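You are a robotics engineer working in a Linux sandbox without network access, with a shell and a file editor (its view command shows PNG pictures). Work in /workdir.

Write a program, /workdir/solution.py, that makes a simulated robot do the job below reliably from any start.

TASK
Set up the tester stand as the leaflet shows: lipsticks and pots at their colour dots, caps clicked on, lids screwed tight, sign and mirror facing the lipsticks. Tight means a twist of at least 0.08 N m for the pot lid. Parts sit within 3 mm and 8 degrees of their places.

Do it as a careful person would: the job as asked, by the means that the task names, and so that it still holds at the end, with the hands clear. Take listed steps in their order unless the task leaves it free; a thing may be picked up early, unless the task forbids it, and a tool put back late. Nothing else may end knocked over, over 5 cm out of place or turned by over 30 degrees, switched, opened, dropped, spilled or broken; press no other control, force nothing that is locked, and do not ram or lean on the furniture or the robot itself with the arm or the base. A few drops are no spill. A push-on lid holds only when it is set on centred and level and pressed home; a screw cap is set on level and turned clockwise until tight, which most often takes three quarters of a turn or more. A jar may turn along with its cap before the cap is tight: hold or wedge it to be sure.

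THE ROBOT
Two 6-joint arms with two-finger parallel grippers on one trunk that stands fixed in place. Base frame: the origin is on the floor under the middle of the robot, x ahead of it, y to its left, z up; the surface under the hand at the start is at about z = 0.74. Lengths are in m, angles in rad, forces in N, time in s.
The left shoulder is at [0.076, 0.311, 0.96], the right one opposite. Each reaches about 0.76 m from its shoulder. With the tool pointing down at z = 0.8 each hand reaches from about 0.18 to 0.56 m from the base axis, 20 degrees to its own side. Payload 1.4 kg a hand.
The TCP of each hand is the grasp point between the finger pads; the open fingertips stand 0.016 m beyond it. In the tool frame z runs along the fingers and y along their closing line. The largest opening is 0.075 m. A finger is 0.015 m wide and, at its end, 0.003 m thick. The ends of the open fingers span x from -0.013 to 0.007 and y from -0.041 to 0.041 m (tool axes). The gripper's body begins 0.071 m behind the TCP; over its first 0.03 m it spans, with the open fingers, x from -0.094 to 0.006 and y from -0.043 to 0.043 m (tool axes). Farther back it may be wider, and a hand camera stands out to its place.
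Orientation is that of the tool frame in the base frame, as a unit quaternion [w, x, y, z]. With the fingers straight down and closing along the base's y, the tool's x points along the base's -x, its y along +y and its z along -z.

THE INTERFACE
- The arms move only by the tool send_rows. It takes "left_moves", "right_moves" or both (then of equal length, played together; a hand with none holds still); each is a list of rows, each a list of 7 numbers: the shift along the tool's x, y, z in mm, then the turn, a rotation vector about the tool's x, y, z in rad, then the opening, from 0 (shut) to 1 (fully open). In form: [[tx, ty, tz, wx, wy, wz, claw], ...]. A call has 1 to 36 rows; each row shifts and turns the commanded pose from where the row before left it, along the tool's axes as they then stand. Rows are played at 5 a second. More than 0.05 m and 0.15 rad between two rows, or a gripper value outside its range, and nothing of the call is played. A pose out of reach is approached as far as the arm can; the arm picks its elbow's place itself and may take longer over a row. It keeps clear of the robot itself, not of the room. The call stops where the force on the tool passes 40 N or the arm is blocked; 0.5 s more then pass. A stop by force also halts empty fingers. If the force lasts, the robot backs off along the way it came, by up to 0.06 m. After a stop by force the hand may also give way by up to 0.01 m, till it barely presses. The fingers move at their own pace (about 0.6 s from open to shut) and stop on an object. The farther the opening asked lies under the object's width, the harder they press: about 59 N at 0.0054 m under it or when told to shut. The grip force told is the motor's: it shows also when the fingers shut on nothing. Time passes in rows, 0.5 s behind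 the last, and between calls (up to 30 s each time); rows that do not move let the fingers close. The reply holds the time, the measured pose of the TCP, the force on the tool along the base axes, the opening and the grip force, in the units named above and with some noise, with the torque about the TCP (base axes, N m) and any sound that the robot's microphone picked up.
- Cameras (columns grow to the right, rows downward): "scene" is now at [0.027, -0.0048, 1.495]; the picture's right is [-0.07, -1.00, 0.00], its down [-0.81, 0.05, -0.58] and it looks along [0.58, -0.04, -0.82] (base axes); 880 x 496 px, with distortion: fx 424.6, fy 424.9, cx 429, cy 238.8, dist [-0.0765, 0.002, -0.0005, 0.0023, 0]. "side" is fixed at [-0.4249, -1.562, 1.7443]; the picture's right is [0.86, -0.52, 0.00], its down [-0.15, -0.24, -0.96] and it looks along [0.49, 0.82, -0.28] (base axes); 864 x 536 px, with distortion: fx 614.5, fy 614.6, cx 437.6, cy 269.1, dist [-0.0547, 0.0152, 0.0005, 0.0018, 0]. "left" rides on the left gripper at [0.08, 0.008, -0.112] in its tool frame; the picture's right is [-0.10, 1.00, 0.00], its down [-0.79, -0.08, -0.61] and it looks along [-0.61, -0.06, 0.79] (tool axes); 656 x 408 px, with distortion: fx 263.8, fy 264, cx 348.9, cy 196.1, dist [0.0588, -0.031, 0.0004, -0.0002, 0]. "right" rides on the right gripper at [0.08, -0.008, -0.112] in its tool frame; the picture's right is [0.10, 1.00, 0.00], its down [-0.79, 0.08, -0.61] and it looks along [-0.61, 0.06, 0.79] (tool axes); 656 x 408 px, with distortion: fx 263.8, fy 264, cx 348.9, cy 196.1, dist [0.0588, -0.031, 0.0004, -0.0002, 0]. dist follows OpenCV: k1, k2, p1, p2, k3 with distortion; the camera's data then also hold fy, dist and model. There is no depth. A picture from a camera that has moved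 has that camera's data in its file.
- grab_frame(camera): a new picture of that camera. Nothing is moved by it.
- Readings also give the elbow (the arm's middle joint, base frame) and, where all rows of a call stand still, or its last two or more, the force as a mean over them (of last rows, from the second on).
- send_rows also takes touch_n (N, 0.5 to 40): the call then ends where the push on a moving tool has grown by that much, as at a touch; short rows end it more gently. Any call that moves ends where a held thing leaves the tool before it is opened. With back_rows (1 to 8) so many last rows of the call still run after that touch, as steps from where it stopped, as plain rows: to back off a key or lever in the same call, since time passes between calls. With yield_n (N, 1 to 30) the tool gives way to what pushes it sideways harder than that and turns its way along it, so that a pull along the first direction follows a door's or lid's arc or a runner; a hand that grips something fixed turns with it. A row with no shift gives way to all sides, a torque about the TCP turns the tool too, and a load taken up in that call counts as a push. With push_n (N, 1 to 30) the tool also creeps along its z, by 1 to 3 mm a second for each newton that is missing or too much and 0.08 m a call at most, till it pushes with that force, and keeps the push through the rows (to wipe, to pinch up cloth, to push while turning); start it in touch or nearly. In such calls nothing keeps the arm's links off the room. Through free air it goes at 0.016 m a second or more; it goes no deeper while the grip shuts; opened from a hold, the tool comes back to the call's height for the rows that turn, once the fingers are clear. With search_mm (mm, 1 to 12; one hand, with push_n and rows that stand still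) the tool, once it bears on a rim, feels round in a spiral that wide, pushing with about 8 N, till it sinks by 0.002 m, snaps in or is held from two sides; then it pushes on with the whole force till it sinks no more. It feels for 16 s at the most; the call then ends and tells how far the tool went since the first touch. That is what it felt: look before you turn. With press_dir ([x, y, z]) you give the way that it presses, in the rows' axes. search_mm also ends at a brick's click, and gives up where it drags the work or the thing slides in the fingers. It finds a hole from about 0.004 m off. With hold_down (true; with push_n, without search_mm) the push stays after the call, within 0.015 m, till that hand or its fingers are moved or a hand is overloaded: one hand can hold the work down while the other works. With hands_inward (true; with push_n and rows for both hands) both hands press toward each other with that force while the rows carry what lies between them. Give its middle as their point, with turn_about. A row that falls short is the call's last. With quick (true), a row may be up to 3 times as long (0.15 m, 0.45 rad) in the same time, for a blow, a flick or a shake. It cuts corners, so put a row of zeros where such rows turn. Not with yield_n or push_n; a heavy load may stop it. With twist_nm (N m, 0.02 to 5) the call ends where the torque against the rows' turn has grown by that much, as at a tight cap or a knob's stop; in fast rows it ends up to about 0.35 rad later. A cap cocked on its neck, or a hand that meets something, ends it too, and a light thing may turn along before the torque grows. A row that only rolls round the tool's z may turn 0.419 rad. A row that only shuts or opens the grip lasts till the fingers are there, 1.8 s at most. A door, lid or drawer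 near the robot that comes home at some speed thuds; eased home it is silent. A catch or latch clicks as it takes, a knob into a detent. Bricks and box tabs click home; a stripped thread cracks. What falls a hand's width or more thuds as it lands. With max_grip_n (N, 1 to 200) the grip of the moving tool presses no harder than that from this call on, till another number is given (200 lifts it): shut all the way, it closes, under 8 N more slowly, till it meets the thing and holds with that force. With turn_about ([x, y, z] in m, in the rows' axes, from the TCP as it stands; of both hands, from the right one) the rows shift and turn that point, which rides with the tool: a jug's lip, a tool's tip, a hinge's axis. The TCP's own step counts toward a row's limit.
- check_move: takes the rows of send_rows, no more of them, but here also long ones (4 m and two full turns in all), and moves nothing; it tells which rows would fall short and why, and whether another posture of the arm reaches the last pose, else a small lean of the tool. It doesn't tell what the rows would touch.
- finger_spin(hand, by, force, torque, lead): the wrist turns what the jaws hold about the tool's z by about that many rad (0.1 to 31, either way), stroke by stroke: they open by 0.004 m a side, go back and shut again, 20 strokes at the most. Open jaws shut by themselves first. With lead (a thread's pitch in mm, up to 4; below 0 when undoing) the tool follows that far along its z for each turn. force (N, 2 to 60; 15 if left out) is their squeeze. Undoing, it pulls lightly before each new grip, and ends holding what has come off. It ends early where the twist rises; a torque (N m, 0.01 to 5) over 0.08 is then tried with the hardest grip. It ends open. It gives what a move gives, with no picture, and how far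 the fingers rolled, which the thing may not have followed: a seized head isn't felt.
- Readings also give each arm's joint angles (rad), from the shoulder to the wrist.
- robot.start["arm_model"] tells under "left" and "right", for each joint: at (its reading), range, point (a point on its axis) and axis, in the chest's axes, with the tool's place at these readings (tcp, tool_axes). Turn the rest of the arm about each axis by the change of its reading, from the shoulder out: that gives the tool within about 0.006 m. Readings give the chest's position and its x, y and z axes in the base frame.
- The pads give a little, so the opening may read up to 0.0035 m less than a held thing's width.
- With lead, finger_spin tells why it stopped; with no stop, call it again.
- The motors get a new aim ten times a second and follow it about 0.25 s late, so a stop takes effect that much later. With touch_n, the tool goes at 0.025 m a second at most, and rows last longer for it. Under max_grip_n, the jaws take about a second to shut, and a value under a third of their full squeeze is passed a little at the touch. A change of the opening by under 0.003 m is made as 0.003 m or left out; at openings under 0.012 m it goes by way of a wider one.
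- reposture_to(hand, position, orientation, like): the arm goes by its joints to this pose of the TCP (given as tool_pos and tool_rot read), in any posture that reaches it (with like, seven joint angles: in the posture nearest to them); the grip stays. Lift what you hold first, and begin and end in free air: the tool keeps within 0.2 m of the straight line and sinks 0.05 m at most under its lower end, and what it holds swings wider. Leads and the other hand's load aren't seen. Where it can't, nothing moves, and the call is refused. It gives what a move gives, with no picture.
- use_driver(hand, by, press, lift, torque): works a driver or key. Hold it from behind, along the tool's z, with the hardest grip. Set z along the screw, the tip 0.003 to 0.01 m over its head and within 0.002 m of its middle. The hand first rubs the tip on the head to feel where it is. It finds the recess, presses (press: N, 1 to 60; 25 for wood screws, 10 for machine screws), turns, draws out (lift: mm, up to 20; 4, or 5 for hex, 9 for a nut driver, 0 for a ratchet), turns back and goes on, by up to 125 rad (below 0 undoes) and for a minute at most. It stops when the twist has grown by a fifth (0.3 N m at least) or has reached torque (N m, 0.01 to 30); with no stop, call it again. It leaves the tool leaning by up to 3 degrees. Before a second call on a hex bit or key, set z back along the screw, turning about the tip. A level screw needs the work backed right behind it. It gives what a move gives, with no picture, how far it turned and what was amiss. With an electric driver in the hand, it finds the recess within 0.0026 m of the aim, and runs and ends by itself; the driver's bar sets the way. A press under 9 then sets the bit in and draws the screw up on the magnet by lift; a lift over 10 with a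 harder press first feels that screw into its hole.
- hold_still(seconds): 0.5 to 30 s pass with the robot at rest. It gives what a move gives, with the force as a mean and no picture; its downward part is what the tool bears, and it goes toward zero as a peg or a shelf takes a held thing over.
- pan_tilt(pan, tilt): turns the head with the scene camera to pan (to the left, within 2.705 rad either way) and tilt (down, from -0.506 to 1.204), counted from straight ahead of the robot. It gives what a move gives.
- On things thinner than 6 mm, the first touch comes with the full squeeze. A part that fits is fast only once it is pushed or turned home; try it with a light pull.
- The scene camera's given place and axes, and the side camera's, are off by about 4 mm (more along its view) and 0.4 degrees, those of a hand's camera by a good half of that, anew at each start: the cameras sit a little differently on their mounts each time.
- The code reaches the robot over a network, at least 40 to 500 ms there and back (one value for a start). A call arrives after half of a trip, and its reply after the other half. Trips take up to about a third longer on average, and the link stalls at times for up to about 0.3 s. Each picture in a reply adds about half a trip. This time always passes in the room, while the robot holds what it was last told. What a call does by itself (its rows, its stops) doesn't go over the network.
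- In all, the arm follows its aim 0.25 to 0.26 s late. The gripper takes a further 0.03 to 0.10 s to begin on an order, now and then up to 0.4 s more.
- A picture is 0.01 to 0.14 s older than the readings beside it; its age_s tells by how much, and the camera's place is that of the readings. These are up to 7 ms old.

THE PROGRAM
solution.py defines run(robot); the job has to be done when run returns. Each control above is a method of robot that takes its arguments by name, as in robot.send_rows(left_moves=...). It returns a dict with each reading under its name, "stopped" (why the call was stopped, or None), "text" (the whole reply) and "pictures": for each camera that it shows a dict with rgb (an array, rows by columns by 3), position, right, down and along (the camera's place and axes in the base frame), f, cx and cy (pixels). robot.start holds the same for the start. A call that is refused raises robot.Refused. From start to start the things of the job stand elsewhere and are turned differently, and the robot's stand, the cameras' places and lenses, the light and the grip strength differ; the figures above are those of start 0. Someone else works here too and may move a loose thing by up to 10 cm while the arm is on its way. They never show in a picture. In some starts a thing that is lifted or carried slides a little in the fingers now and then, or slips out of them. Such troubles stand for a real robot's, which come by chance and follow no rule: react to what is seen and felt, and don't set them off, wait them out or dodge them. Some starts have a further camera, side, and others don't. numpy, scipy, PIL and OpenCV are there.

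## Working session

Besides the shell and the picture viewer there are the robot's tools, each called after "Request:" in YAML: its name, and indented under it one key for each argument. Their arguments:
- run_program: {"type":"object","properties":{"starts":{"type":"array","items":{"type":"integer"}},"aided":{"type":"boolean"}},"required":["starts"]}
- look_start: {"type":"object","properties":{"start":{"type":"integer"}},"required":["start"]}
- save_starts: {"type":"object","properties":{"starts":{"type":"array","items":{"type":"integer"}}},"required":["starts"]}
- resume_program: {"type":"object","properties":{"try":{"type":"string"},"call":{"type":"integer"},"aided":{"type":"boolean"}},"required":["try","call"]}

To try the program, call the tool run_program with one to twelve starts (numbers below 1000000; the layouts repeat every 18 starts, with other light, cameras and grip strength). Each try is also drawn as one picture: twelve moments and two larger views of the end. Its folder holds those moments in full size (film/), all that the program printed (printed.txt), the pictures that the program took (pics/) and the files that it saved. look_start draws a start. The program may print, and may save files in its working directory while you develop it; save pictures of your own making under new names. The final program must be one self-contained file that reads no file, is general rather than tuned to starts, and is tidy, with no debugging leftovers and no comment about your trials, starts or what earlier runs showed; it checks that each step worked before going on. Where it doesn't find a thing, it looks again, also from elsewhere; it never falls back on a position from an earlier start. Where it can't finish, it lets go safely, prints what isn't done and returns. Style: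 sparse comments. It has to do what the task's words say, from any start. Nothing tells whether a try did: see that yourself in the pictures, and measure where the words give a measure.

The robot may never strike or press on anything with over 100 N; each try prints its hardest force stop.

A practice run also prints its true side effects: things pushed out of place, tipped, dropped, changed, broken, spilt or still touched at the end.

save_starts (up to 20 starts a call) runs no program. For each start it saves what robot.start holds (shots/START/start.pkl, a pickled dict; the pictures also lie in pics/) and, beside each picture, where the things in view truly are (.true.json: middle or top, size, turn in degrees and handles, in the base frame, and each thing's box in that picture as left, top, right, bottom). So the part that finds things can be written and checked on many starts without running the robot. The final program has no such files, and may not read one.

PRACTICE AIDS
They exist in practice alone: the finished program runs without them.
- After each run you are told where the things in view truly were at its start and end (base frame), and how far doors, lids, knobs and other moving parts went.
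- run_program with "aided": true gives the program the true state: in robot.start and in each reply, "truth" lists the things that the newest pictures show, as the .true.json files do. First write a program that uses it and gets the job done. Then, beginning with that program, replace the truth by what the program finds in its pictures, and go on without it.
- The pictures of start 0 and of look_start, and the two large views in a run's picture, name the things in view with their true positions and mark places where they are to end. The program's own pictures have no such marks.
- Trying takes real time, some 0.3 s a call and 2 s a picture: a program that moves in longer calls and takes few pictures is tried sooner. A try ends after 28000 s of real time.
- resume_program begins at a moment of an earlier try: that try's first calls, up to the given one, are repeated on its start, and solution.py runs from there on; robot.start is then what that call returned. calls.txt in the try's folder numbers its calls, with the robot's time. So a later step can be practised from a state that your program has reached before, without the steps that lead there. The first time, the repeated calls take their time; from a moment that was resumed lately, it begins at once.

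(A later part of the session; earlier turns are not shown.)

```bash
cd /workdir; cat src/g_kinds.py src/h_cell.py
```

```text
# ---------------------------------------------------------------- the parts and their places

class Kind:
    """A sort of part. Holds are pairs of height and width in mm; only the first serves to seat it."""

    def __init__(self, name, shape, hand, holds, squeeze, lean, clue=None, tilts=(0,), count=1):
        self.name, self.shape, self.hand, self.holds, self.squeeze = name, shape, hand, holds, squeeze
        self.lean, self.clue, self.tilts, self.count = lean, clue, tilts, count


POTS = [Kind(shade + " pot", pot(shade), "right", [(23, 35.6), (34, 29)], 30, 30, ("white", [0.042], shade))
        for shade in ("green", "yellow", "blue")]
LIDS = Kind("lid", LID, "right", [(10, 34.6)], 20, 0, ("gold", [0.016], None), count=3)
SWAB_CUP = Kind("swab cup", CUP, "right", [(36, 32.8), (26, 32.8), (44, 32.8), (13, 32.8)], 30, 30, ("copper", [0.027], None),
                (0, 50, 90))
LIPSTICKS = [Kind(shade + " lipstick", lipstick(shade), "left", [(23, 18.6), (15, 18.6), (39, 14.6)], 20, 30,
                  ("gold", [0.013, 0.042], shade), (0, 30, 60, 90))
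             for shade in ("red", "orange", "pink", "purple", "brown")]
CAPS = Kind("cap", CAP, "left", [(28, 20), (20, 20), (35, 20)], 14, 20, ("clear", [0.017, 0.049], None), (0, 90, 180), 5)
THE_MIRROR = Kind("mirror", MIRROR, "right", [], 30, 30)
THE_SIGN = Kind("sign", SIGN, "left", [], 30, 30)
HOOPS = Kind("hoop", HOOP, "left", [], 0, 0, ("wood", [0.014], "mat"), count=5)
KINDS = [THE_MIRROR, THE_SIGN, *POTS, SWAB_CUP, LIDS, *(LIPSTICKS[i] for i in (0, 2, 3, 1, 4)), CAPS]
HOLDERS = {THE_SIGN: (0, (-0.001, 0.089, 0.006)), THE_MIRROR: (1, (0.044, 0.089, 0.006))}


class Seat:
    """A place in the stand's frame, with the height at which a part's foot first meets it."""

    def __init__(self, kind, x, y, floor, rim):
        self.kind, self.T, self.depth = kind, frame(np.array([x, y, floor]) * MM), (rim - floor) * MM

    def reach(self, grasp):
        """How deep the part goes in before the fingers have to let go."""
        return self.depth if self.kind in (LIDS, CAPS) else min(self.depth, grasp.height - 9 * MM)


HOLE_FLOOR, SLOT_FLOOR = 10, 20
STEPS = [[Seat(kind, x, POCKET_Y, DECK, POCKET_TOP) for kind, x in zip(POTS, POCKETS)],
         [Seat(LIDS, x, POCKET_Y, DECK + 28.6, DECK + 35.6) for x in POCKETS],
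         [Seat(SWAB_CUP, RING, POCKET_Y, DECK, POCKET_TOP)],
         [Seat(kind, x, HOLE_Y, HOLE_FLOOR, STEP_TOP) for kind, x in zip(LIPSTICKS, HOLES)],
         [Seat(CAPS, x, HOLE_Y, HOLE_FLOOR + 30, HOLE_FLOOR + 68) for x in HOLES],
         [Seat(THE_MIRROR, 86, SLOT_Y, SLOT_FLOOR, RAIL_TOP)],
         [Seat(THE_SIGN, -48, SLOT_Y, SLOT_FLOOR, RAIL_TOP)]]


class Part:
    def __init__(self, kind, T):
        self.kind, self.shape, self.T, self.seat = kind, kind.shape, T, None

    def middle(self):
        return apply(self.T, self.shape.middle)

    def solid(self):
        return solid(self.T, np.maximum(self.shape.size, (0, 0.01, 0)), self.shape.round)

    def hide(self, view):
        view.hide(apply(self.T, self.shape.hull), 1)


class Table:
    """What is known of the things on the table."""

    def __init__(self, view, stand):
        self.stand, self.parts = stand, []
        self.mats = find_mats(view)
        bins = [find_fixture(view, BIN, apply(mat, np.array([x, -0.035, 0])), 0.008)[0]
                for mat, x in zip(self.mats, (-0.241, 0.241))]
        self.leaflet = find_fixture(view, LEAFLET, (self.mats[0] + self.mats[1])[:2, 3] / 2 + (0.24, 0), 0.07,
                                    np.radians(30), (-0.08, -0.04, 0, 0.04, 0.08))[0]
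        self.fixed = [ROBOT_PLATE, block((-0.21, 0, 0), (0.21, 0.1, 0.3), self.leaflet)]
        self.fixed += [solid(T, BIN.size + (0.004, 0.004, 0.004)) for T in bins]

    def place_stand(self, T):
        T = flattened(T)
        for part in self.parts:
            if part.seat:
                part.T = T @ inv(self.stand) @ part.T
        self.stand = T

    def obstacles(self, *without):
        boxes = [block(low, high, self.stand) for low, high in STAND_OUTLINE]
        return self.fixed + boxes + [part.solid() for part in self.parts if part not in without]

    def loose(self, kind):
        return [part for part in self.parts if part.kind is kind and not part.seat]

    def sitter(self, seat):
        return next((part for part in self.parts if part.seat is seat), None)

    def holder(self, kind):
        mat, at = HOLDERS[kind]
        return self.mats[mat] @ frame(at)

    def identify(self, views, kinds):
        """Finds the loose parts of these kinds anew."""
        views = [view.copy() for view in views]
        self.parts = [part for part in self.parts if part.seat or part.kind not in kinds]
        for part, view in itertools.product(self.parts, views):
            if part.seat or part.kind is THE_MIRROR:
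                part.hide(view)
        for kind in kinds:
            wanted = kind.count - sum(part.kind is kind for part in self.parts)
            if kind in (CAPS, HOOPS):
                for view in views:
                    view.hide(apply(self.stand, STAND.hull), 1)
                    view.hide(apply(self.leaflet, LEAFLET.hull), 1)
                    for part in self.parts:
                        part.hide(view)
            if not wanted:
                continue
            if kind in HOLDERS:
                found = [find_plate(kind.shape, views, self.holder(kind), 0.009)]
            else:
                found = [search(kind.shape, views, self.mats, xy, kind.tilts)
                         for xy in likely_spots(views, kind.clue, self.obstacles(), 3 * wanted + 1)]
            for score, T in sorted(found, key=lambda pair: -pair[0]):
                if wanted and score > (0.15 if kind in HOLDERS else 0.3) and clearance(apply(T, kind.shape.middle[None]), self.obstacles()) > 0.002:
                    wanted -= 1
                    self.parts.append(Part(kind, T))
                    print("found", kind.name, round(score, 2), self.parts[-1].middle(), T[:3, 2].round(2))
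                    for view in views if kind is not THE_SIGN else ():
                        self.parts[-1].hide(view)

    def unhidden(self, view, part):
        """The view without what stands before the part."""
        view, eye = view.copy(), view.T[:3, 3]
        for other in self.parts:
            if other is not part and other.kind is not HOOPS and 0.03 < norm(other.middle() - eye) < norm(part.middle() - eye):
                other.hide(view)
        return view

    def spot(self, part, view):
        """Finds the part anew near where it was; tells whether it is there."""
        views, R = [self.unhidden(view, part)], part.T[:3, :3]
        if part.kind in HOLDERS:
            score, T = find_plate(part.shape, views, part.T, 0.009)
        else:
            tilt = np.degrees(np.arccos(np.clip(R[2, 2], -1, 1)))
            leaning = bool(abs(wrap(tilt, 90)) > 7)
            tilt = tilt if leaning else round(tilt / 90) * 90
            angles = np.array([heading(R[:, 2] if tilt % 180 else R[:, 0]), np.radians(tilt)])
            centre = part.middle()
            for step in (0.003, 0.002, 0.001):
                score, centre, angles, _ = climb(part.shape, views, self.mats, centre, angles, step, leaning)
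            other = search(part.shape, views, self.mats, centre[:2], part.kind.tilts)
            print("spot", part.kind.name, round(score, 2), round(other[0], 2), (centre - part.middle()) * 1e3)
            score, T = other if other[0] > score + 0.1 else (score, posed(part.shape, centre, attitude(*angles)))
        if score > 0.28:
            part.T = T
        return score > 0.28

    def sharpen(self, part, view):
        """Fits the part's edges; tells whether it is still there."""
        view = self.unhidden(view, part)
        lean = 0.05 if abs(wrap(np.arccos(np.clip(part.T[2, 2], -1, 1)), np.pi / 2)) > 0.1 else 0.008
        T, score = fit_shape(part.shape, view, part.T, np.eye(3), (0.004, 0.004, 0.001), (lean, lean, 0.1))
        print("sharpen", round(score, 2), (apply(T, part.shape.middle) - part.middle()) * 1e3)
        if score > 0.22:
            part.T = T
        return score > 0.22
# ---------------------------------------------------------------- moving and looking

SAFE = TABLE + 0.135
LOOSE = (0.05, 0.05, 0.05, 0.2, 0.2, 0.2)
# azimuth from the arm's own direction, tilt, roll (degrees), distance, place along the stand
SIGHTS = ((0, 10, 0, 0.16, 0), (0, 10, 55, 0.13, 0.05), (25, 25, -40, 0.13, -0.05), (-25, 25, -70, 0.13, 0.04),
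          (0, 35, 20, 0.17, -0.03))
# place ahead of the mat's middle and outward from it, azimuth
SURVEY = ((-0.24, 0, 0), (-0.1, 0.04, 25), (-0.08, -0.08, -20), (0.02, -0.07, 20), (0.03, 0.06, -25))


class Cell:
    """The robot, moving over the table and looking at it."""

    def __init__(self, robot):
        self.robot = robot
        self.arms = {name: Arm(robot, name) for name in ("left", "right")}
        self.active, self.table, self.head = None, None, np.eye(4)
        self.stands, self.sightings = [], {arm: [] for arm in self.arms.values()}

    def outline(self, arm):
        points = hand_points(arm.opening)
        return np.vstack([points, apply(arm.hold, arm.held.shape.hull)]) if arm.held else points

    def raised(self, arm, T, height):
        """Joints for T lifted until hand and load are this high."""
        for _ in range(2):
            q = arm.nearest(shifted(T, max(0, height - apply(T, self.outline(arm))[:, 2].min()) * EZ))
            T = arm.model(q, 0)
        return q

    def route(self, arm, T):
        """Joint targets for the lowest way to T that passes well over everything."""
        goal = arm.nearest(T)
        obstacles, points = self.table.obstacles(arm.held) if self.table else [], self.outline(arm)
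        options = []
        for height in TABLE + np.array([0.06, 0.085, 0.11, 0.135, 0.17] if self.table else [0.17]):
            up, over = self.raised(arm, arm.pose(), height), self.raised(arm, T, height)
            count = int(np.abs(over - up).max() / 0.25) + 1
            across = [self.raised(arm, arm.model(up + (over - up) * i / count, 0), height) for i in range(1, count)]
            way = [up, *across, over]
            gap = min(clearance(apply(arm.model(a + (b - a) * t, 0), points), obstacles, 0.018)
                      for a, b in zip(way, way[1:]) for t in (0, 0.25, 0.5, 0.75, 1))
            options.append((gap, way))
            if gap >= 0.018:
                break
        path = [arm.q]
        for q in max(options, key=lambda option: option[0])[1] + [goal]:
            if np.abs(q - path[-1]).max() > 0.012:
                path.append(q)
        return path[1:-1] + [goal]

    def travel(self, arm, T):
        if self.active not in (None, arm):
            self.park(self.active)
        self.active = arm
        if arm.calls > 8:
            arm.anchor()
        stopped = arm.drive(self.route(arm, T), FAST)
        if stopped:
            raise Setback("the arm was stopped on its way: " + stopped)

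    def park(self, arm):
        self.active = arm
        self.travel(arm, frame((0.24, -0.52 * arm.side, 0.97), pointing(-0.8 * arm.side, 0.1)))
        self.active = None

    def overview(self):
        if self.active:
            self.park(self.active)
        view = View(self.robot.grab_frame(camera="scene")["pictures"]["scene"])
        view.T = self.head @ view.T
        return view

    def locate_stand(self):
        for pan, tilt in ((-0.08, 1.0), (0.1, 1.1), (-0.25, 0.9)):
            if pan != -0.08 or not self.table:
                self.robot.pan_tilt(pan=pan, tilt=tilt)
            view = self.overview()
            T = find_stand(view)
            if T is None:
                continue
            if not self.table:
                self.head = flattened(T) @ inv(T)
                view.T = self.head @ view.T
                self.table = Table(view, flattened(T))
            self.table.place_stand(T)
            return view
        raise Setback("the stand is not to be seen")

    def facing(self, arm, target, azimuth=0.0, tilt=0.0, roll=0.0, distance=0.13):
        """A reachable pose from which the hand camera sees the target clear of the fingers."""
        radial = heading(target - arm.base)
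        for more in np.radians(np.arange(0, 50, 5)):
            R = pointing(radial + azimuth, tilt + more, roll)
            T = frame(target - R[:, 2] * distance, R)
            T = shifted(T, max(0, SAFE - apply(T, self.outline(arm))[:, 2].min()) * EZ)
            if arm.joints(T) is not None and clearance(apply(T, self.outline(arm)), self.table.obstacles()) > 0.015:
                return T
        return None

    def sight_fingers(self, arm):
        self.travel(arm, frame((0.3, -0.25 * arm.side, 0.93), pointing(0, -0.15)))
        view = arm.look()
        seen, H, share = fit_fingers(view)
        if share > 0.6:
            self.sightings[arm].append(sighting(None, view, seen, H, (2e-4, 2e-4, 2e-4, 5e-3, 5e-3, 5e-3)))

    def sight_stand(self, arm, sights):
        """Looks at the stand from several sides and calibrates the arm on it."""
        stand, sightings, seen_count = self.table.stand, self.sightings[arm], 0
        self.stands.append(stand)
        for azimuth, tilt, roll, distance, along in sights:
            T = self.facing(arm, apply(stand, np.array([along, 0, 0.03])), *np.radians((azimuth, tilt, roll)), distance)
            if T is None:
                continue
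            self.travel(arm, T)
            view = arm.look()
            for slide in (24, 55) if len(sightings) > 2 else (55,):
                seen, H, share = fit_stand(view, stand, LOOSE, slide)
                if share > 0.6:
                    sightings.append(sighting(len(self.stands) - 1, view, seen, H, (3e-4,) * 3 + (1e-3,) * 3))
                    misfit = calibrate(arm, sightings, self.stands)
                    print(arm.name, round(share, 2), (untwist(inv(stand) @ seen) * 1e3).round(1), misfit.round(0))
                    seen_count += misfit[-1] < 15
                    break
        return seen_count

    def survey(self, arm, kinds, views):
        """Looks over the arm's side of the table and finds these kinds of parts anew."""
        mat, views = self.table.mats[arm.side > 0], list(views)
        arm.opening = OPEN
        for ahead, outward, azimuth in SURVEY:
            target = mat[:3, 3] + (ahead, -outward * arm.side, 0.01)
            T = self.facing(arm, target, np.radians(azimuth) * arm.side, distance=0.15)
            if T is not None:
                self.travel(arm, T)
                views.append(arm.look())
        self.table.identify(views, kinds)

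    def see_stand(self, view):
        """The stand's pose in this view's own terms."""
        view = view.copy()
        for part in self.table.parts:
            if (part.T[:3, 3] - view.T[:3, 3]) @ view.T[:3, 2] > 0.02:
                part.hide(view)
        for slide in (0, 12):
            T, _, share = fit_stand(view, self.table.stand, (0.004, 0.004, 0.002, 0.005, 0.005, 0.02), slide)
            if share > 0.55:
                print("stand", round(share, 2), (untwist(inv(self.table.stand) @ T) * 1e3).round(1))
                self.table.place_stand(T)
                return T
        raise Setback("the stand is not where it was")
```

```bash
cd /workdir; cat src/i_plan.py src/j_stand.py src/f_space.py; cat exp/e13.py build.sh
```

```text
# ---------------------------------------------------------------- choosing grasps

SPINS = np.radians(np.arange(0, 360, 10))


class Grasp:
    """The tool's pose on a part when it closes (G), and once the pads have turned the part square to them."""

    def __init__(self, height, width, R, cost=0.0, skew=np.zeros(3), depth=6):
        lower = max(depth * -R[2, 2] + 6 * abs(R[2, 0]) - 6, 0)
        self.pad = (height + lower) * MM * EZ
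        self.square = frame(self.pad - R[:, 2] * (16 - depth) * MM, R)
        self.G = frame(self.pad, rot(skew)) @ frame(-self.pad) @ self.square
        self.height, self.width, self.cost, self.skew = height * MM, width * MM, cost, norm(skew)
        self.opening = round(self.width + 0.014 + 0.02 * self.skew, 3)
        self.key = (height, width, *R[2].round(2))


def side_grasps(kind, holds, leans):
    for (height, width), lean in itertools.product(holds, np.radians(leans)):
        for spin in SPINS[::9] if 35 < width < 36 else SPINS:
            yield height, width, rot(spin * EZ) @ pointing(0, lean), 0.1 * kind.holds.index((height, width))


def cramped_grasps(kind, R):
    """Grasps on a lying part that are shallow or askew, and those from end to end."""
    leans = [*range(-140, -39, 10), *range(40, 141, 10)]
    ends = [(kind.shape.size[2] / MM / 2, kind.shape.size[2] / MM, rot(spin * EZ) @ rot(np.pi / 2 * EY) @ rot(roll * EZ), 0.3)
            for spin in SPINS for roll in (np.pi / 2, -np.pi / 2)] if kind is CAPS else []
    for height, width, axes, cost in [*side_grasps(kind, kind.holds, leans), *ends]:
        if R[2] @ axes[:, 2] < -0.54 and abs(R[2] @ axes[:, 1]) < 0.4:
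            for skew, depth in itertools.product((0, -0.2, 0.2) + (-0.45, 0.45) * bool(width < 40), (6, 3.5)):
                yield height, width, axes, cost + 1.5 * abs(skew) + 0.1 * (6 - depth), R[2] * skew, depth


def plate_grasps(kind):
    """A plate beyond the reach of an upright hand is pinched at a slant by its very edge."""
    for lean, spin, slant in itertools.product(np.radians(range(-20, 21, 5)), (0, np.pi), np.radians(range(-30, 31, 2))):
        yield 98 if abs(slant) > 0.08 else 86, 4, rot(spin * EZ) @ pointing(0, lean), 4 * abs(slant) + abs(lean), slant * EX


def way_out(T):
    return unit(EZ - T[:3, 2])


def awkwardness(arm, T):
    """What a pose costs for its lean, its roll and its nearness to the joints' ends; None if out of reach."""
    q = arm.joints(T) if T[2, 2] < -0.54 else None
    if q is None or arm.joints(shifted(T, 0.018 * EZ)) is None:
        return None
    margin = min((q - Q_LOW).min(), (Q_HIGH - q).min())
    return (np.arccos(min(-T[2, 2], 1)) + 0.15 * abs(q[5]) + 0.1 * abs(q[4] - np.pi / 2) + 4 * max(0.08 - margin, 0)
            + max(1.05 - q[2], 0))


class Planner:
    """Finds a grasp that works where a part lies and where it is to go."""

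    def __init__(self, table, arm, part):
        self.table, self.arm, self.part, self.kind = table, arm, part, part.kind
        self.obstacles = table.obstacles(part)

    def tightness(self, T, opening, obstacles):
        """What a pose and the way to it cost for want of room; None if the hand does not fit."""
        points = apply(T, hand_points(opening))
        over = points[:, 2] - level(self.table.mats, points)
        if over.min() < 1.5 * MM or over[hand_points(opening)[:, 2] < -0.02].min() < 6 * MM:
            return None
        gap = 0.009
        for back in (0, 0.012, 0.028, 0.05):
            gap = min(gap, clearance(points + way_out(T) * back, obstacles, 0.009))
            if gap < 2 * MM:
                return None
        if clearance(wrist_points(self.arm, self.arm.joints(T)), obstacles) < 0.012:
            return None
        return 14000 * (0.009 - gap) ** 2

    def landing(self, grasp, goals, obstacles):
        """The cost and the pose of the best of the goals for a part held in this way."""
        options = [(awkwardness(self.arm, goal @ grasp.square), goal) for goal in goals]
        best = None
        for cost, goal in sorted((pair for pair in options if pair[0] is not None), key=lambda pair: pair[0])[:14]:
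            if best and best[0] < cost + 0.05:
                break
            tight = self.tightness(goal @ grasp.square, round(grasp.width + 0.009, 3), obstacles)
            if tight is not None and (not best or cost + tight < best[0]):
                best = cost + tight, goal
        return best

    def transfer(self, T, ways, goals, obstacles):
        """The cheapest of cost, grasp and goal for the part at T; goals gives the poses to try for a grasp."""
        grasps = [Grasp(*way) for way in ways if T[2, :3] @ way[2][:, 2] < -0.54]
        options = [(awkwardness(self.arm, T @ grasp.G), grasp) for grasp in grasps]
        options = sorted(((cost + grasp.cost, grasp) for cost, grasp in options if cost is not None), key=lambda pair: pair[0])
        best, landings = None, {}
        for cost, grasp in options:
            key = grasp.key, self.kind in HOLDERS and grasp.square[1, 1] > 0
            if best and best[0] < cost + min(landing[0] for landing in landings.values() if landing) + 0.05:
                break
            if landings.get(key, True) is None:
                continue
            tight = self.tightness(T @ grasp.G, grasp.opening, self.obstacles)
            if tight is None or tight > 0.3:
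                narrow = self.tightness(T @ grasp.G, round(grasp.opening - 0.006, 3), self.obstacles)
                if narrow is not None and (tight is None or narrow + 0.2 < tight):
                    tight, grasp.opening = narrow + 0.2, round(grasp.opening - 0.006, 3)
            if tight is None:
                continue
            if key not in landings:
                landings[key] = self.landing(grasp, goals(grasp), obstacles)
            if landings[key] and (not best or cost + tight + landings[key][0] < best[0]):
                best = cost + tight + landings[key][0], grasp
        landing = best and self.landing(best[1], goals(best[1]), obstacles)
        return landing and (*best, landing[1])

    def to_seat(self, seat):
        kind = self.kind
        spins = [0] if kind in HOLDERS else SPINS[::2] if kind.shape.round else SPINS[::9]
        ways = plate_grasps(kind) if kind in HOLDERS else side_grasps(kind, kind.holds[:1], range(-kind.lean, kind.lean + 1, 5))
        beneath = [part for part in self.table.parts if part.seat and norm((part.seat.T - seat.T)[:2, 3]) < 0.01]

        def goals(grasp):
            return [self.table.stand @ seat.T @ upright(0, 0, seat.depth - seat.reach(grasp), spin) for spin in spins]

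        return self.transfer(self.part.T, ways, goals, self.table.obstacles(self.part, *beneath))

    def free_spots(self):
        spots = [np.array([x, -self.arm.side * y, TABLE]) for x in (0.35, 0.31, 0.39, 0.27) for y in (0.25, 0.3, 0.2, 0.35)]
        obstacles = self.obstacles + [solid(mat, MAT.size) for mat in self.table.mats]
        return sorted(spots, key=lambda p: -round(clearance(p[None] + 0.005 * EZ, obstacles, 0.09), 2))[:2]

    def to_upright(self, T):
        goals = [upright(*p, spin) for p in self.free_spots() for spin in SPINS[::2]]
        leans = range(-20, 46, 5) if T[2, 2] > 0.9 else range(-50, 56, 5)
        return self.transfer(T, side_grasps(self.kind, self.kind.holds, leans), lambda grasp: goals, self.obstacles)

    def to_lying(self):
        """Lays the part down so that it can be stood up with the next grasp."""
        shape, spot = self.kind.shape, self.free_spots()[0]
        radial = heading(spot - self.arm.base)
        leans = [*range(-130, -49, 10), *range(50, 131, 10)]
        plain = list(side_grasps(self.kind, self.kind.holds, leans))
        for ways in plain, list(cramped_grasps(self.kind, self.part.T[:3, :3])):
            for bearing in radial + np.radians((180, 0, 120, -120, 60, -60)):
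                R = attitude(bearing, np.pi / 2)
                T = posed(shape, spot + shape.height(R) * EZ, R)
                found = self.transfer(self.part.T, ways, lambda grasp: [T @ upright(0, 0, 0, -heading(grasp.square[:3, 2]))],
                                      self.obstacles)
                if found and self.to_upright(T):
                    return found
        return None

    def plan(self, seat):
        """The next move of the part toward its seat: cost, grasp, goal, and whether that is the seat."""
        found = self.to_seat(seat)
        if found:
            return *found, True
        if self.kind not in HOLDERS:
            found = self.to_upright(self.part.T)
            if self.part.T[2, 2] < 0.9 and (not found or found[0] > 2.6):
                found = self.to_lying() or found
        return found and (found[0] + 1, *found[1:], False)
# ---------------------------------------------------------------- bringing the stand near

STAND_RIM = box_edge(-140, 140, -75, 75, 16, 1, 24, 12)[:, :3]


def work_place(table):
    """Where both arms reach every seat from above: near the robot, with the lipsticks in front."""
    obstacles = [solid(mat, MAT.size + 0.02 * EZ) for mat in table.mats] + [part.solid() for part in table.parts]
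    places = [upright(x, y, TABLE, -np.pi / 2) for x in (0.335, 0.32) for y in (-0.05, -0.03, -0.07, -0.01, 0.01)]
    return max(places, key=lambda T: clearance(apply(T, STAND_RIM), obstacles, 0.022))


def stand_grips():
    """Cost, tool pose in the stand's frame, opening and width of the grips across the pockets' walls."""
    for tilt in np.radians((0, 10, 20, 30)):
        ways = [(0, -2, 0, azimuth, 0.046, 0.0264) for azimuth in (np.pi / 2, -np.pi / 2)]
        ways += [(0.3, x, 2, azimuth, 0.058, 0.0462) for azimuth in (0, np.pi) for x in POCKETS[1:]]
        for cost, x, y, azimuth, opening, width in ways:
            R = pointing(azimuth, tilt)
            yield cost + tilt, frame(np.array([x, POCKET_Y + y, DECK + 4]) * MM - R[:, 2] * 0.015, R), opening, width


def stand_paths(start, goal):
    """Cost and poses of ways to the goal, or to a part of the turn toward it."""
    yaw, shift = heading(start[:3, 0]), (goal - start)[:2, 3]
    turn = wrap(heading(goal[:3, 0]) - yaw)
    for turn in {turn, turn - np.sign(turn) * 2 * np.pi if abs(turn) > 2.6 else turn}:
        for share, late, aside, back in itertools.product((1, 0.75, 0.5), (0.2, 0.5, 0.75), (0, 0.6), (0, 0.04)):
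            yield 2 * (1 - share) * abs(turn) + back, [
                upright(*start[:2, 3] + shift * np.clip([t / (0.4 + late / 2), (t - aside) / (1 - aside)], 0, 1)
                        - (back * np.sin(np.pi * t ** 2), 0), TABLE, yaw + share * turn * np.clip((t - late) / (1 - late), 0, 1))
                for t in np.linspace(0, 1, 11)]


def plan_shift(table, arm, goal):
    obstacles = table.fixed + [part.solid() for part in table.parts]
    mats = [solid(shifted(mat, 0.012 * EZ), MAT.size) for mat in table.mats]
    paths = [(cost + sum(20 * (0.02 - clearance(apply(T, STAND_RIM), obstacles, 0.02))
                         + 5 * (0.005 - clearance(apply(T, STAND_RIM), mats, 0.005)) for T in path[1:]), path)
             for cost, path in stand_paths(table.stand, goal)]
    best = None
    for cost, path in sorted(paths, key=lambda pair: pair[0]):
        for awkward, grip, opening, width in stand_grips():
            if best and best[0] <= cost + awkward:
                continue
            if all(arm.joints(shifted(T @ grip, z * EZ)) is not None for T in path for z in (0, 0.03)):
                gap = min(clearance(apply(T @ grip, hand_points(opening)), obstacles, 0.02) for T in path[::2])
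                if gap > 0.006 and (not best or cost + awkward + 50 * (0.02 - gap) < best[0]):
                    best = cost + awkward + 50 * (0.02 - gap), arm, path, grip, opening, width
    return best


# ---------------------------------------------------------------- free space

def solid(T, size, cylinder=False):
    """An obstacle that stands on the origin of T."""
    return inv(T @ frame(size[2] / 2 * EZ)), np.array(size) / 2, cylinder


def block(low, high, T=np.eye(4)):
    low, high = np.array(low), np.array(high)
    return solid(T @ frame(np.r_[(low + high)[:2] / 2, low[2]]), high - low)


def distances(points, obstacle):
    back, half, cylinder = obstacle
    p = np.abs(apply(back, points))
    if cylinder:
        p = np.stack([np.hypot(p[..., 0], p[..., 1]), 0 * p[..., 0], p[..., 2]], -1)
    return norm(np.maximum(p - half, 0)) + np.minimum((p - half).max(-1), 0)


def clearance(points, obstacles, enough=0.03):
    low, high = points.min(0), points.max(0)
    middle, radius = (low + high) / 2, norm(high - low) / 2 + enough
    near = [(back, half, cylinder) for back, half, cylinder in obstacles
            if (np.abs(back[:3, :3] @ middle + back[:3, 3]) < half + radius).all()]
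    return min([enough] + [distances(points, obstacle).min() for obstacle in near])


@functools.lru_cache(32)
def hand_points(opening):
    """Points on the surface of the fingers, the gripper's body and the camera, in the tool frame."""
    points = []
    for z in np.array([16, 10, 3, -4, -12, -20, -28, -37, -47, -56]) * MM:
        back, thick = (np.interp(-z, -FINGER[:, 0], FINGER[:, i]) for i in (1, 2))
        for x in np.linspace(back, FINGER_FRONT, int((FINGER_FRONT - back) / 0.011) + 2):
            points += [(x, side * (opening / 2 + y), z) for side in (-1, 1) for y in (0, thick)]
    points += itertools.product(np.linspace(-0.094, 0.006, 8), np.linspace(-0.046, 0.046, 8), (-0.06,))
    points += itertools.product(np.linspace(-0.096, 0.008, 6), (-0.05, 0, 0.05), (-0.075, -0.095))
    points += itertools.product((-0.096, -0.07, -0.015), (-0.025, 0, 0.025), (-0.115, -0.15))
    points += itertools.product((0.07, 0.087, 0.104), (-0.02, 0, 0.02), (-0.104, -0.136))
    points += [(x, 0, -0.118) for x in (0.01, 0.03, 0.05)]
    return np.array(points)


def wrist_points(arm, q):
    """Points on the wrist's motors, which do not roll with the tool."""
    points = itertools.product((-0.135, -0.1, -0.044, -0.015), (-0.028, 0.028), (-0.138, -0.195))
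    return apply(arm.model(np.r_[q[:5], 0], 0), np.array(list(points)))


ROBOT_PLATE = block((-0.2, -0.44, 0.83), (0.17, 0.44, 0.9))


def run(robot):
    job = Job(robot)
    load_state(job)
    job.table.parts=[p for p in job.table.parts if p.kind is not HOOPS]
    job.fill(STEPS[4][:3])
    save_state(job,'caps')
    job.park(job.active)
#!/bin/bash
# build.sh [experiment file]: assembles solution.py
cd /workdir; cat src/[a-y]_*.py $1 src/z_dev.py > solution.py; python -c "import ast;ast.parse(open('solution.py').read())"
```

```bash
cd /workdir; cat src/e_parts.py src/e_search.py
```

```text
# ---------------------------------------------------------------- colours and shapes

PAINTS = {
    "red": [(150, 25, 35), (85, 24, 22)], "orange": [(200, 102, 45), (145, 75, 38)],
    "pink": [(195, 110, 150), (130, 68, 80)], "purple": [(82, 36, 98), (46, 24, 46)],
    "brown": [(100, 54, 34), (66, 42, 30)], "green": [(85, 122, 88)], "yellow": [(165, 145, 68)],
    "blue": [(75, 108, 148)], "gold": [(130, 90, 30), (75, 58, 25)],
    "copper": [(112, 70, 58), (70, 48, 46), (175, 125, 115), (42, 28, 26)], "swab": [(125, 120, 115), (200, 198, 195)],
    "white": [(215, 218, 220)], "mat": [(80, 87, 94)], "wood": [(175, 155, 124)], "card": [(112, 98, 72)],
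    "black": [(22, 22, 22)], "rose": [(135, 95, 110)], "clear": [], "frost": [], "open": []}
PAINT = {name: i for i, name in enumerate(PAINTS)}


def paint_table():
    """For each paint and each colour of 32 x 32 x 32, how likely the colour shows that paint."""
    def features(rgb):
        r, g, b = np.log(np.asarray(rgb) + 12.0)
        return (r - b) / 2 ** 0.5 + 1j * (r + b - 2 * g) / 6 ** 0.5, (r + g + b) / 3

    chroma, light = features(np.indices((32, 32, 32)).reshape(3, -1) * 8 + 3.5)
    table = np.zeros((len(PAINTS), len(light)), np.float32)
    for row, tones in zip(table, PAINTS.values()):
        for tone, level in map(features, tones):
            off = (chroma - tone) * np.exp(-1j * np.angle(tone))
            along, across = 0.05 + 0.2 * abs(tone), 0.035 + 0.07 * abs(tone)
            far = (off.real / along) ** 2 + (off.imag / across) ** 2 + ((light - level) / 0.4) ** 2
            row += np.exp(-far / 2) / (along * across) ** 0.5
    weight = np.where(np.arange(len(table)) < PAINT["white"], 0.2, 1)[:, None]
    weight[PAINT["swab"]] = 0.01
    return np.float32(table / (table * (1 - weight) + (table * weight).sum(0) + 0.3))


PAINT_TABLE = paint_table()


def likeness(paint, rgb):
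    coarse = (rgb >> 3).astype(np.int32)
    return PAINT_TABLE[paint, coarse[..., 0] << 10 | coarse[..., 1] << 5 | coarse[..., 2]]


def tone(rgb):
    """Lightness and warmth of colours."""
    red, green, blue = np.moveaxis(rgb + np.float32(5), -1, 0)
    return np.log(green), (red - blue) / (red + blue)


def sheen(inside, outside):
    """How much one tone looks like the other seen through clear plastic: greyer on wood, lighter elsewhere."""
    (light, warm), (light_out, warm_out) = inside, outside
    greyer = np.clip((warm_out - warm) / 0.06, -1, 1) * (light > light_out - 0.3)
    lighter = np.clip((light - light_out) / 0.14, -1, 1) * (warm < np.maximum(warm_out, 0) + 0.03)
    return np.where(warm_out > 0.1, greyer, lighter)


def seen_mean(values, free):
    return (values * free).sum(1) / (free.sum(1) + 2)


CIRCLE = np.array([(np.cos(a), np.sin(a)) for a in np.arange(48) * np.pi / 24])


def oblong(x, y):
    return np.array([(x, y), (-x, y), (-x, -y), (x, -y)], float)


class Shape:
    """Bodies that are each an outline swept along a profile of (scale, z in mm, paint from there on)."""

    def __init__(self, *bodies):
        self.bodies, seams, spots = [], [], []
        for outline, profile in bodies:
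            scale, z = np.array([row[:2] for row in profile], float).T
            paints = [PAINT[row[2]] for row in profile[:-1]]
            self.bodies.append((outline, scale * MM, z * MM + np.arange(len(z)) * 1e-9))
            corner = np.dstack([outline * scale[:, None, None], np.tile(z[:, None], len(outline))]) * MM
            onward = np.roll(corner, -1, 1)
            middle = (corner[1:] + corner[:-1] + onward[1:] + onward[:-1]) / 4
            normal = unit(np.cross(onward[1:] - corner[:-1], corner[1:] - onward[:-1]))
            flat = len(outline) == 4
            for i, j in np.ndindex(middle.shape[:2]):
                lines = [(corner[i, j], corner[i + 1, j], (i, j - 1))]
                if i and (flat or j % 3 == 0):
                    lines.append((corner[i, j], onward[i, j], (i - 1, j)))
                for a, b, other in lines:
                    sharp = normal[i, j] @ normal[other] < 0.8 or paints[i] != paints[other[0]]
                    faces = [np.r_[unit(middle[f] - (a + b) / 2), normal[f], paints[f[0]]] for f in ((i, j), other)]
                    count = int(min(norm(b - a) / (3.5 * MM) + 1, 14))
                    seams += [np.r_[a + (b - a) * (k + 0.5) / count, unit(b - a), sharp, *faces] for k in range(count)]
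                if norm(corner[i + 1, j] - corner[i, j]) > 2.5 * MM and (flat or j % 4 == 0):
                    for s, t in itertools.product((0.2, 0.5, 0.8) if flat else (0.5,), (0.3, 0.7)):
                        low, high = corner[i:i + 2, j] * (1 - s) + onward[i:i + 2, j] * s
                        spots.append(np.r_[low + (high - low) * t, normal[i, j], paints[i]])
        self.seams, self.spots = np.array(seams), np.array(spots)
        self.size = np.abs(self.seams[:, :3]).max(0) * (2, 2, 1)
        self.middle = self.size * EZ / 2
        self.round = all(len(outline) > 4 for outline, _ in bodies)
        self.hull = self.seams[ConvexHull(self.seams[:, :3]).vertices, :3]

    @functools.cache
    def sunk(self, depth):
        """The shape as it shows with its foot hidden this deep."""
        shape = copy.copy(self)
        shape.seams, shape.spots = self.seams[self.seams[:, 2] > depth], self.spots[self.spots[:, 2] > depth]
        return shape

    def shaded(self, points, eye):
        """Whether the shape itself lies between the points and the eye."""
        path = points[:, None] + unit(eye - points)[:, None] * (1.6 ** np.arange(9) * MM)[:, None]
        inside = False
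        for outline, scale, z in self.bodies:
            out = norm(path[..., :2]) if len(outline) > 4 else (np.abs(path[..., :2]) / outline[0]).max(-1)
            inside |= (out < 0.97 * np.interp(path[..., 2], z, scale, 0, 0)).any(1)
        return inside

    def outline(self, eye):
        """The edges that show from the eye, and the paint inside each (-1 for a mere crease)."""
        s = self.seams
        first, second = (np.einsum("ij,ij->i", eye - s[:, :3], s[:, k:k + 3]) > 0 for k in (10, 17))
        keep = (first ^ second) | (first & second & (s[:, 6] > 0))
        s, first, second = s[keep], first[keep], second[keep]
        inside = np.where(first[:, None], s[:, 7:14], s[:, 14:21])
        paint = np.where(first & second & (s[:, 13] == s[:, 20]), -1, inside[:, 6])
        keep = ~self.shaded(s[:, :3], eye)
        return np.c_[s[:, :6], inside[:, :3]][keep], paint[keep].astype(int)

    @functools.cache
    def template(self, direction, distance):
        eye = self.middle + unit(np.array(direction, float)) * 1.3 ** distance
        edges, inner = self.outline(eye)
        painted = (inner >= 0) & (inner != PAINT["open"])
        edges, inner = edges[painted], inner[painted]
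        spots = self.spots[(unit(eye - self.spots[:, :3]) * self.spots[:, 3:6]).sum(1) > 0.4]
        spots = spots[~self.shaded(spots[:, :3], eye) & (spots[:, 6] < PAINT["clear"])]
        spots, few = spots[::len(spots) // 24 + 1], slice(None, None, len(edges) // 56 + 1)
        return edges[few], inner[few], spots[:, :3], spots[:, 6].astype(int)

    def match(self, view, R, centres, blur):
        """For the shape's middle at each of the centres: how well the view agrees, and the share of it in sight."""
        eye = (view.T[:3, 3] - centres.mean(0)) @ R
        if self.round:
            R, eye = R @ rot(heading(eye) * EZ), np.array([np.hypot(eye[0], eye[1]), 0, eye[2]])
        edges, inner, spots, paints = self.template(tuple(np.round(unit(eye) * 16)), round(np.log(norm(eye)) / 0.262))
        feet = centres - R @ self.middle
        gap = image_edges(view, edges, frame(feet.mean(0), R))[1] * (1.1 + blur * view.f[0] / norm(eye))
        uv = view.project(np.vstack([edges[:, :3], spots]) @ R.T + feet[:, None])
        uv, on = uv[:, :len(edges)], uv[:, len(edges):]
        free = sample(view.free, uv)
        score = seen_mean(self.rim(view, inner, uv, gap), free)
        if len(spots):
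            score = 0.6 * score + 0.4 * seen_mean(likeness(paints, sample(view.rgb, on)), sample(view.free, on))
        return score, free.mean(1)

    def rim(self, view, paints, uv, gap):
        inside, outside = sample(view.rgb, uv + gap), sample(view.rgb, uv - gap)
        contrast = np.minimum(norm(inside - np.float32(outside)) / 140, 0.35)
        return 0.65 * (likeness(paints, inside) - likeness(paints, outside)) + contrast

    def score(self, views, R, centres, blur=0.0):
        scores, shares = np.array([self.match(view, R, centres, blur) for view in views]).transpose(1, 0, 2)
        return (scores * shares).sum(0) / (shares.sum(0) + 0.1)

    def height(self, R):
        """How high the middle is when the shape rests on a level surface."""
        return ((self.middle - self.hull) @ R[2]).max()


class Clear(Shape):
    """A clear tube with a frosted top and a gold ring that shows through it."""

    def outline(self, eye):
        edges, paints = super().outline(eye)
        ring = round_edge((0, 0, 1.2), 9.3, 1, 16)
        keep = (paints != PAINT["open"]) | (edges[:, 2] < 1 * MM)
        return np.vstack([edges[keep], ring]), np.r_[paints[keep], [PAINT["gold"]] * len(ring)]

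    def rim(self, view, paints, uv, gap):
        tones = [tone(sample(view.rgb, uv + k * gap)) for k in (-2, -0.7, 0, 0.7, 2)]
        warm = np.array([warmth for _, warmth in tones])
        ring = np.clip((warm[1:4].max(0) - (warm[0] + warm[4]) / 2) / 0.06 - 0.3, -0.3, 1)
        return np.where(paints == PAINT["gold"], ring, sheen(tone(sample(view.rgb, uv + gap)), tone(sample(view.rgb, uv - gap))))


class Plate(Shape):
    """A plate with a coloured border whose foot is hidden in a slot."""

    def __init__(self, width, paint):
        super().__init__(slab(width, 4, 100, paint))
        self.spots = self.spots[:0]

    def outline(self, eye):
        edges, paints = super().outline(eye)
        return edges[edges[:, 2] > 0.016], paints[edges[:, 2] > 0.016]


def slab(x, y, z, paint):
    return oblong(x / 2, y / 2), [(0, 0, paint), (1, 0, paint), (1, z, paint), (0, z)]


def lipstick(shade):
    return Shape((CIRCLE, [(0, 0, shade), (7.8, 0, shade), (9.3, 1.5, shade), (9.3, 26.6, "gold"), (9.4, 29, shade),
                           (9.3, 30, "open"), (7.4, 30, "gold"), (7.4, 48, "open"), (5.7, 48, shade), (5.7, 60, shade),
                           (4.85, 64.5, shade), (2, 68, shade), (0, 68)]))


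def pot(shade):
    return Shape(slab(35.6, 35.6, 27, shade), (CIRCLE, [(14.8, 27, shade), (13.6, 34.6, shade), (12.4, 35.6, "white"), (0, 35.6)]))


LID = Shape((CIRCLE, [(0, 0, "gold"), (17.4, 0, "gold"), (17.3, 12, "gold"), (15.8, 13.4, "gold"), (0, 13.4)]))
CUP = Shape((CIRCLE, [(0, 0, "copper"), (16.5, 0, "copper"), (16.5, 50, "copper"), (11, 50, "open"),
                      (12, 62, "swab"), (13, 67, "swab"), (0, 69)]))
CAP = Clear((CIRCLE, [(0, 0, "open"), (10, 0, "open"), (10, 2.4, "clear"), (10, 43, "frost"), (0, 43)]))
SIGN, MIRROR = Plate(150, "rose"), Plate(80, "black")
HOOP = Shape((CIRCLE, [(10, 0, "open"), (14.5, 0, "wood"), (14.5, 8, "wood"), (10, 8, "open"), (10, 0)]))
MAT, BIN = Shape(slab(220, 250, 6, "mat")), Shape(slab(210, 280, 90, "card"))
LEAFLET, STAND = Shape(slab(420, 4, 300, "white")), Shape(slab(280, 150, 32, "white"))


# ---------------------------------------------------------------- finding things

def lattice(reach, step, dimensions=2):
    line = np.arange(-round(reach / step), round(reach / step) + 1) * step
    return np.array([p + (0,) * (3 - dimensions) for p in itertools.product(line, repeat=dimensions)])


def posed(shape, centre, R):
    return frame(centre - R @ shape.middle, R)


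def find_fixture(view, shape, around, reach, lean=0.0, turns=(0,)):
    """Pose of a large thing that stands on the table, about square to the robot."""
    centre, yaw = np.r_[around[:2], 0], -np.pi / 2
    for step, turns in ((0.008, turns), (0.004, (-0.02, 0, 0.02)), (0.002, (-0.01, 0, 0.01)), (0.001, (0,))):
        options = []
        for turn in turns:
            R = rot((yaw + turn) * EZ) @ rot(-lean * EX)
            centres = lattice(reach, step) + (*centre[:2], TABLE + shape.height(R))
            scores = shape.score([view], R, centres, step / 2)
            options.append((scores.max(), centres[scores.argmax()], yaw + turn, R))
        score, centre, yaw, R = max(options, key=lambda option: option[0])
        reach = 2 * step
    return posed(shape, centre, R), score


def find_mats(view):
    floor = Floor(6 * MM)
    image = likeness(PAINT["mat"], sample(view.rgb, floor.pixels(view, TABLE)))
    guesses = [next(floor.best(image, framed(0.125, 0.11, 0.02), 0.15, [0], floor.xy[..., 1] * side < -0.08))
               for side in (-1, 1)]
    return [find_fixture(view, MAT, guess[1:3], 0.016, turns=(-0.08, -0.04, 0, 0.04, 0.08))[0] for guess in guesses]


def level(mats, points):
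    """Height of the table or the mat under the points."""
    on = [(np.abs(apply(inv(mat), points)[..., :2]) < MAT.size[:2] / 2 + 2 * MM).all(-1) for mat in mats]
    return TABLE + MAT.size[2] * np.any(on, 0)


def clue_map(views, floor, paint, height):
    """Where, at this height over the table, the views agree on the paint."""
    total, count = 0.3 * np.log(0.08), 0.3
    for view in views:
        uv = floor.pixels(view, TABLE + height)
        rgb, free = sample(view.rgb, uv), np.float32(sample(view.free, uv))
        image = likeness(PAINT[paint], rgb)
        if paint == "clear":
            share = cv2.GaussianBlur(free, (0, 0), 4) + 0.001
            around = [cv2.GaussianBlur(channel * free, (0, 0), 4) / share for channel in tone(rgb)]
            image = np.maximum(sheen(tone(rgb), around), 0)
        weight = cv2.GaussianBlur(free, (0, 0), 1.3) / (1 + (norm(floor.xy - view.T[:2, 3]) / (view.T[2, 3] - TABLE)) ** 4)
        total, count = total + weight * np.log(cv2.GaussianBlur(image * free, (0, 0), 1.3) + 0.08), count + weight
    return np.exp(total / count) - 0.08


def likely_spots(views, clue, obstacles, count):
    """The likeliest places of a thing of one paint, at one of some heights, with a second paint close by."""
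    (paint, heights, partner), floor = clue, Floor(4 * MM, x=(0.2, 0.8))
    score = np.max([clue_map(views, floor, paint, height) for height in heights], 0)
    if partner:
        score *= cv2.dilate(clue_map(views, floor, partner, 0.02), np.ones((11, 11))) + 0.02
    points = np.dstack([floor.xy, np.full(score.shape, TABLE + 0.008)])
    for obstacle in obstacles:
        score *= distances(points, obstacle) > 0.003
    for _ in range(count):
        xy = floor.xy[np.unravel_index(score.argmax(), score.shape)]
        yield xy
        score[norm(floor.xy - xy) < 0.022] = 0


def best_views(views, point, count):
    around = point + lattice(0.02, 0.02)
    merit = [view.sees(around).mean() ** 2 * view.f[0] / (norm(point - view.T[:3, 3]) + 0.15)
             * ((point - view.T[:3, 3]) @ view.T[:3, 2] > 0.05) for view in views]
    return [views[i] for i in np.argsort(merit)[::-1][:count] if merit[i] > 0]


def attitude(bearing, tilt):
    return rot(bearing * EZ) @ rot(tilt * EY)


def climb(shape, views, mats, centre, angles, step, leaning):
    """Improves the place of a resting thing and each of its angles."""
    def best(angles, reach):
        R, centres = attitude(*angles), centre + lattice(reach, step)
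        centres[:, 2] = level(mats, centre) + shape.height(R)
        scores = shape.score(views, R, centres, step / 2)
        return scores.max(), centres[scores.argmax()], angles

    score, centre, angles = best(angles, 2 * step)
    for k in [0] * bool(not shape.round or abs(np.sin(angles[1])) > 0.01) + [1] * leaning:
        for sign in (-1, 1):
            for _ in range(4):
                option = best(angles + sign * np.eye(2)[k] * step * 50, step)
                if option[0] < score + 0.002:
                    break
                score, centre, angles = option
    return score - 0.04 * leaning, centre, angles, leaning


def search(shape, views, mats, xy, tilts, reach=0.02):
    """The score and the pose of the shape, resting in its best way near xy."""
    centre = np.r_[xy, TABLE + 0.02]
    views, options = best_views(views, centre, 5), []
    if not views:
        return 0.0, None
    for tilt in tilts:
        bearings = np.arange(0, 360, 30) if tilt % 180 else [0] if shape.round else np.arange(0, 90, 15)
        for bearing in bearings:
            R = attitude(*np.radians((bearing, tilt)))
            centres = lattice(reach, 0.004 if tilt % 180 else 0.003) + centre
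            centres[:, 2] = level(mats, centres) + shape.height(R)
            scores = shape.score(views[:3], R, centres, 0.002)
            options.append((scores.max(), centres[scores.argmax()], np.radians((bearing, tilt)), tilt % 90 > 0))
    ranked = sorted(options[1:], key=lambda option: -option[0])
    options = [climb(shape, views, mats, centre, angles, 0.002, leaning)
               for _, centre, angles, leaning in options[:1] + ranked[:3]]
    _, centre, angles, leaning = max(options, key=lambda option: option[0])
    score, centre, angles, _ = climb(shape, views, mats, centre, angles, 0.001, leaning)
    return score, posed(shape, centre, attitude(*angles))


def find_plate(shape, views, around, reach):
    centre, yaw = apply(around, shape.middle), heading(around[:3, 0])
    views = best_views(views, centre, 4)
    for step, turn in ((0.003, 0.06), (0.001, 0.02)):
        centres = centre + lattice(reach, step)
        scores = np.array([shape.score(views, rot((yaw + k * turn) * EZ), centres, step / 3) for k in (-1, 0, 1)])
        k, i = np.unravel_index(scores.argmax(), scores.shape)
        centre, yaw, reach = centres[i], yaw + (k - 1) * turn, step
    return scores.max(), posed(shape, centre, rot(yaw * EZ))


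def fit_shape(shape, view, prior, axes, shift, turn):
    """The pose near the prior that the view shows, and its score. Shift and turn tell how freely the shape may
    move along and about the axes."""
    shifts = np.array(list(itertools.product(*(np.arange(-8, 8.1) * MM if s > 0.0015 else [0] for s in shift)))) @ axes.T
    freest, centre, options = np.argmax(turn), apply(prior, shape.middle), []
    for angle in np.arange(-3, 4) * 0.05 if turn[freest] > 0.02 else [0]:
        R = rot(axes[:, freest] * angle) @ prior[:3, :3]
        scores = shape.score([view], R, centre + shifts) - 5 * norm(shifts) - 0.3 * abs(angle)
        options.append((scores.max(), posed(shape, centre + shifts[scores.argmax()], R)))
    T = max(options, key=lambda option: option[0])[1]
    if isinstance(shape, Clear):
        return T, shape.score([view], T[:3, :3], apply(T, shape.middle[None]))[0]
    edges, paints = shape.outline(apply(inv(T), view.T[:3, 3]))
    edges = np.c_[edges, paints][view.sees(apply(T, edges[:, :3])) & (paints >= 0)]
    if len(edges) < 10:
        return prior, 0.0
    edges[:, :3] -= shape.middle
    ways = np.kron(np.eye(2), prior[:3, :3].T @ axes)
    stiffness = ways @ firmness(np.r_[shift, turn]) @ ways.T + np.diag([0] * 5 + [1e8 * shape.round])
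    middle = frame(shape.middle)
    T = fit_edges([(view, edges)], T @ middle, prior @ middle, stiffness, (2.5, 2, 1.5, 1.5))[0] @ inv(middle)
    return T, shape.score([view], T[:3, :3], apply(T, shape.middle[None]))[0]
```

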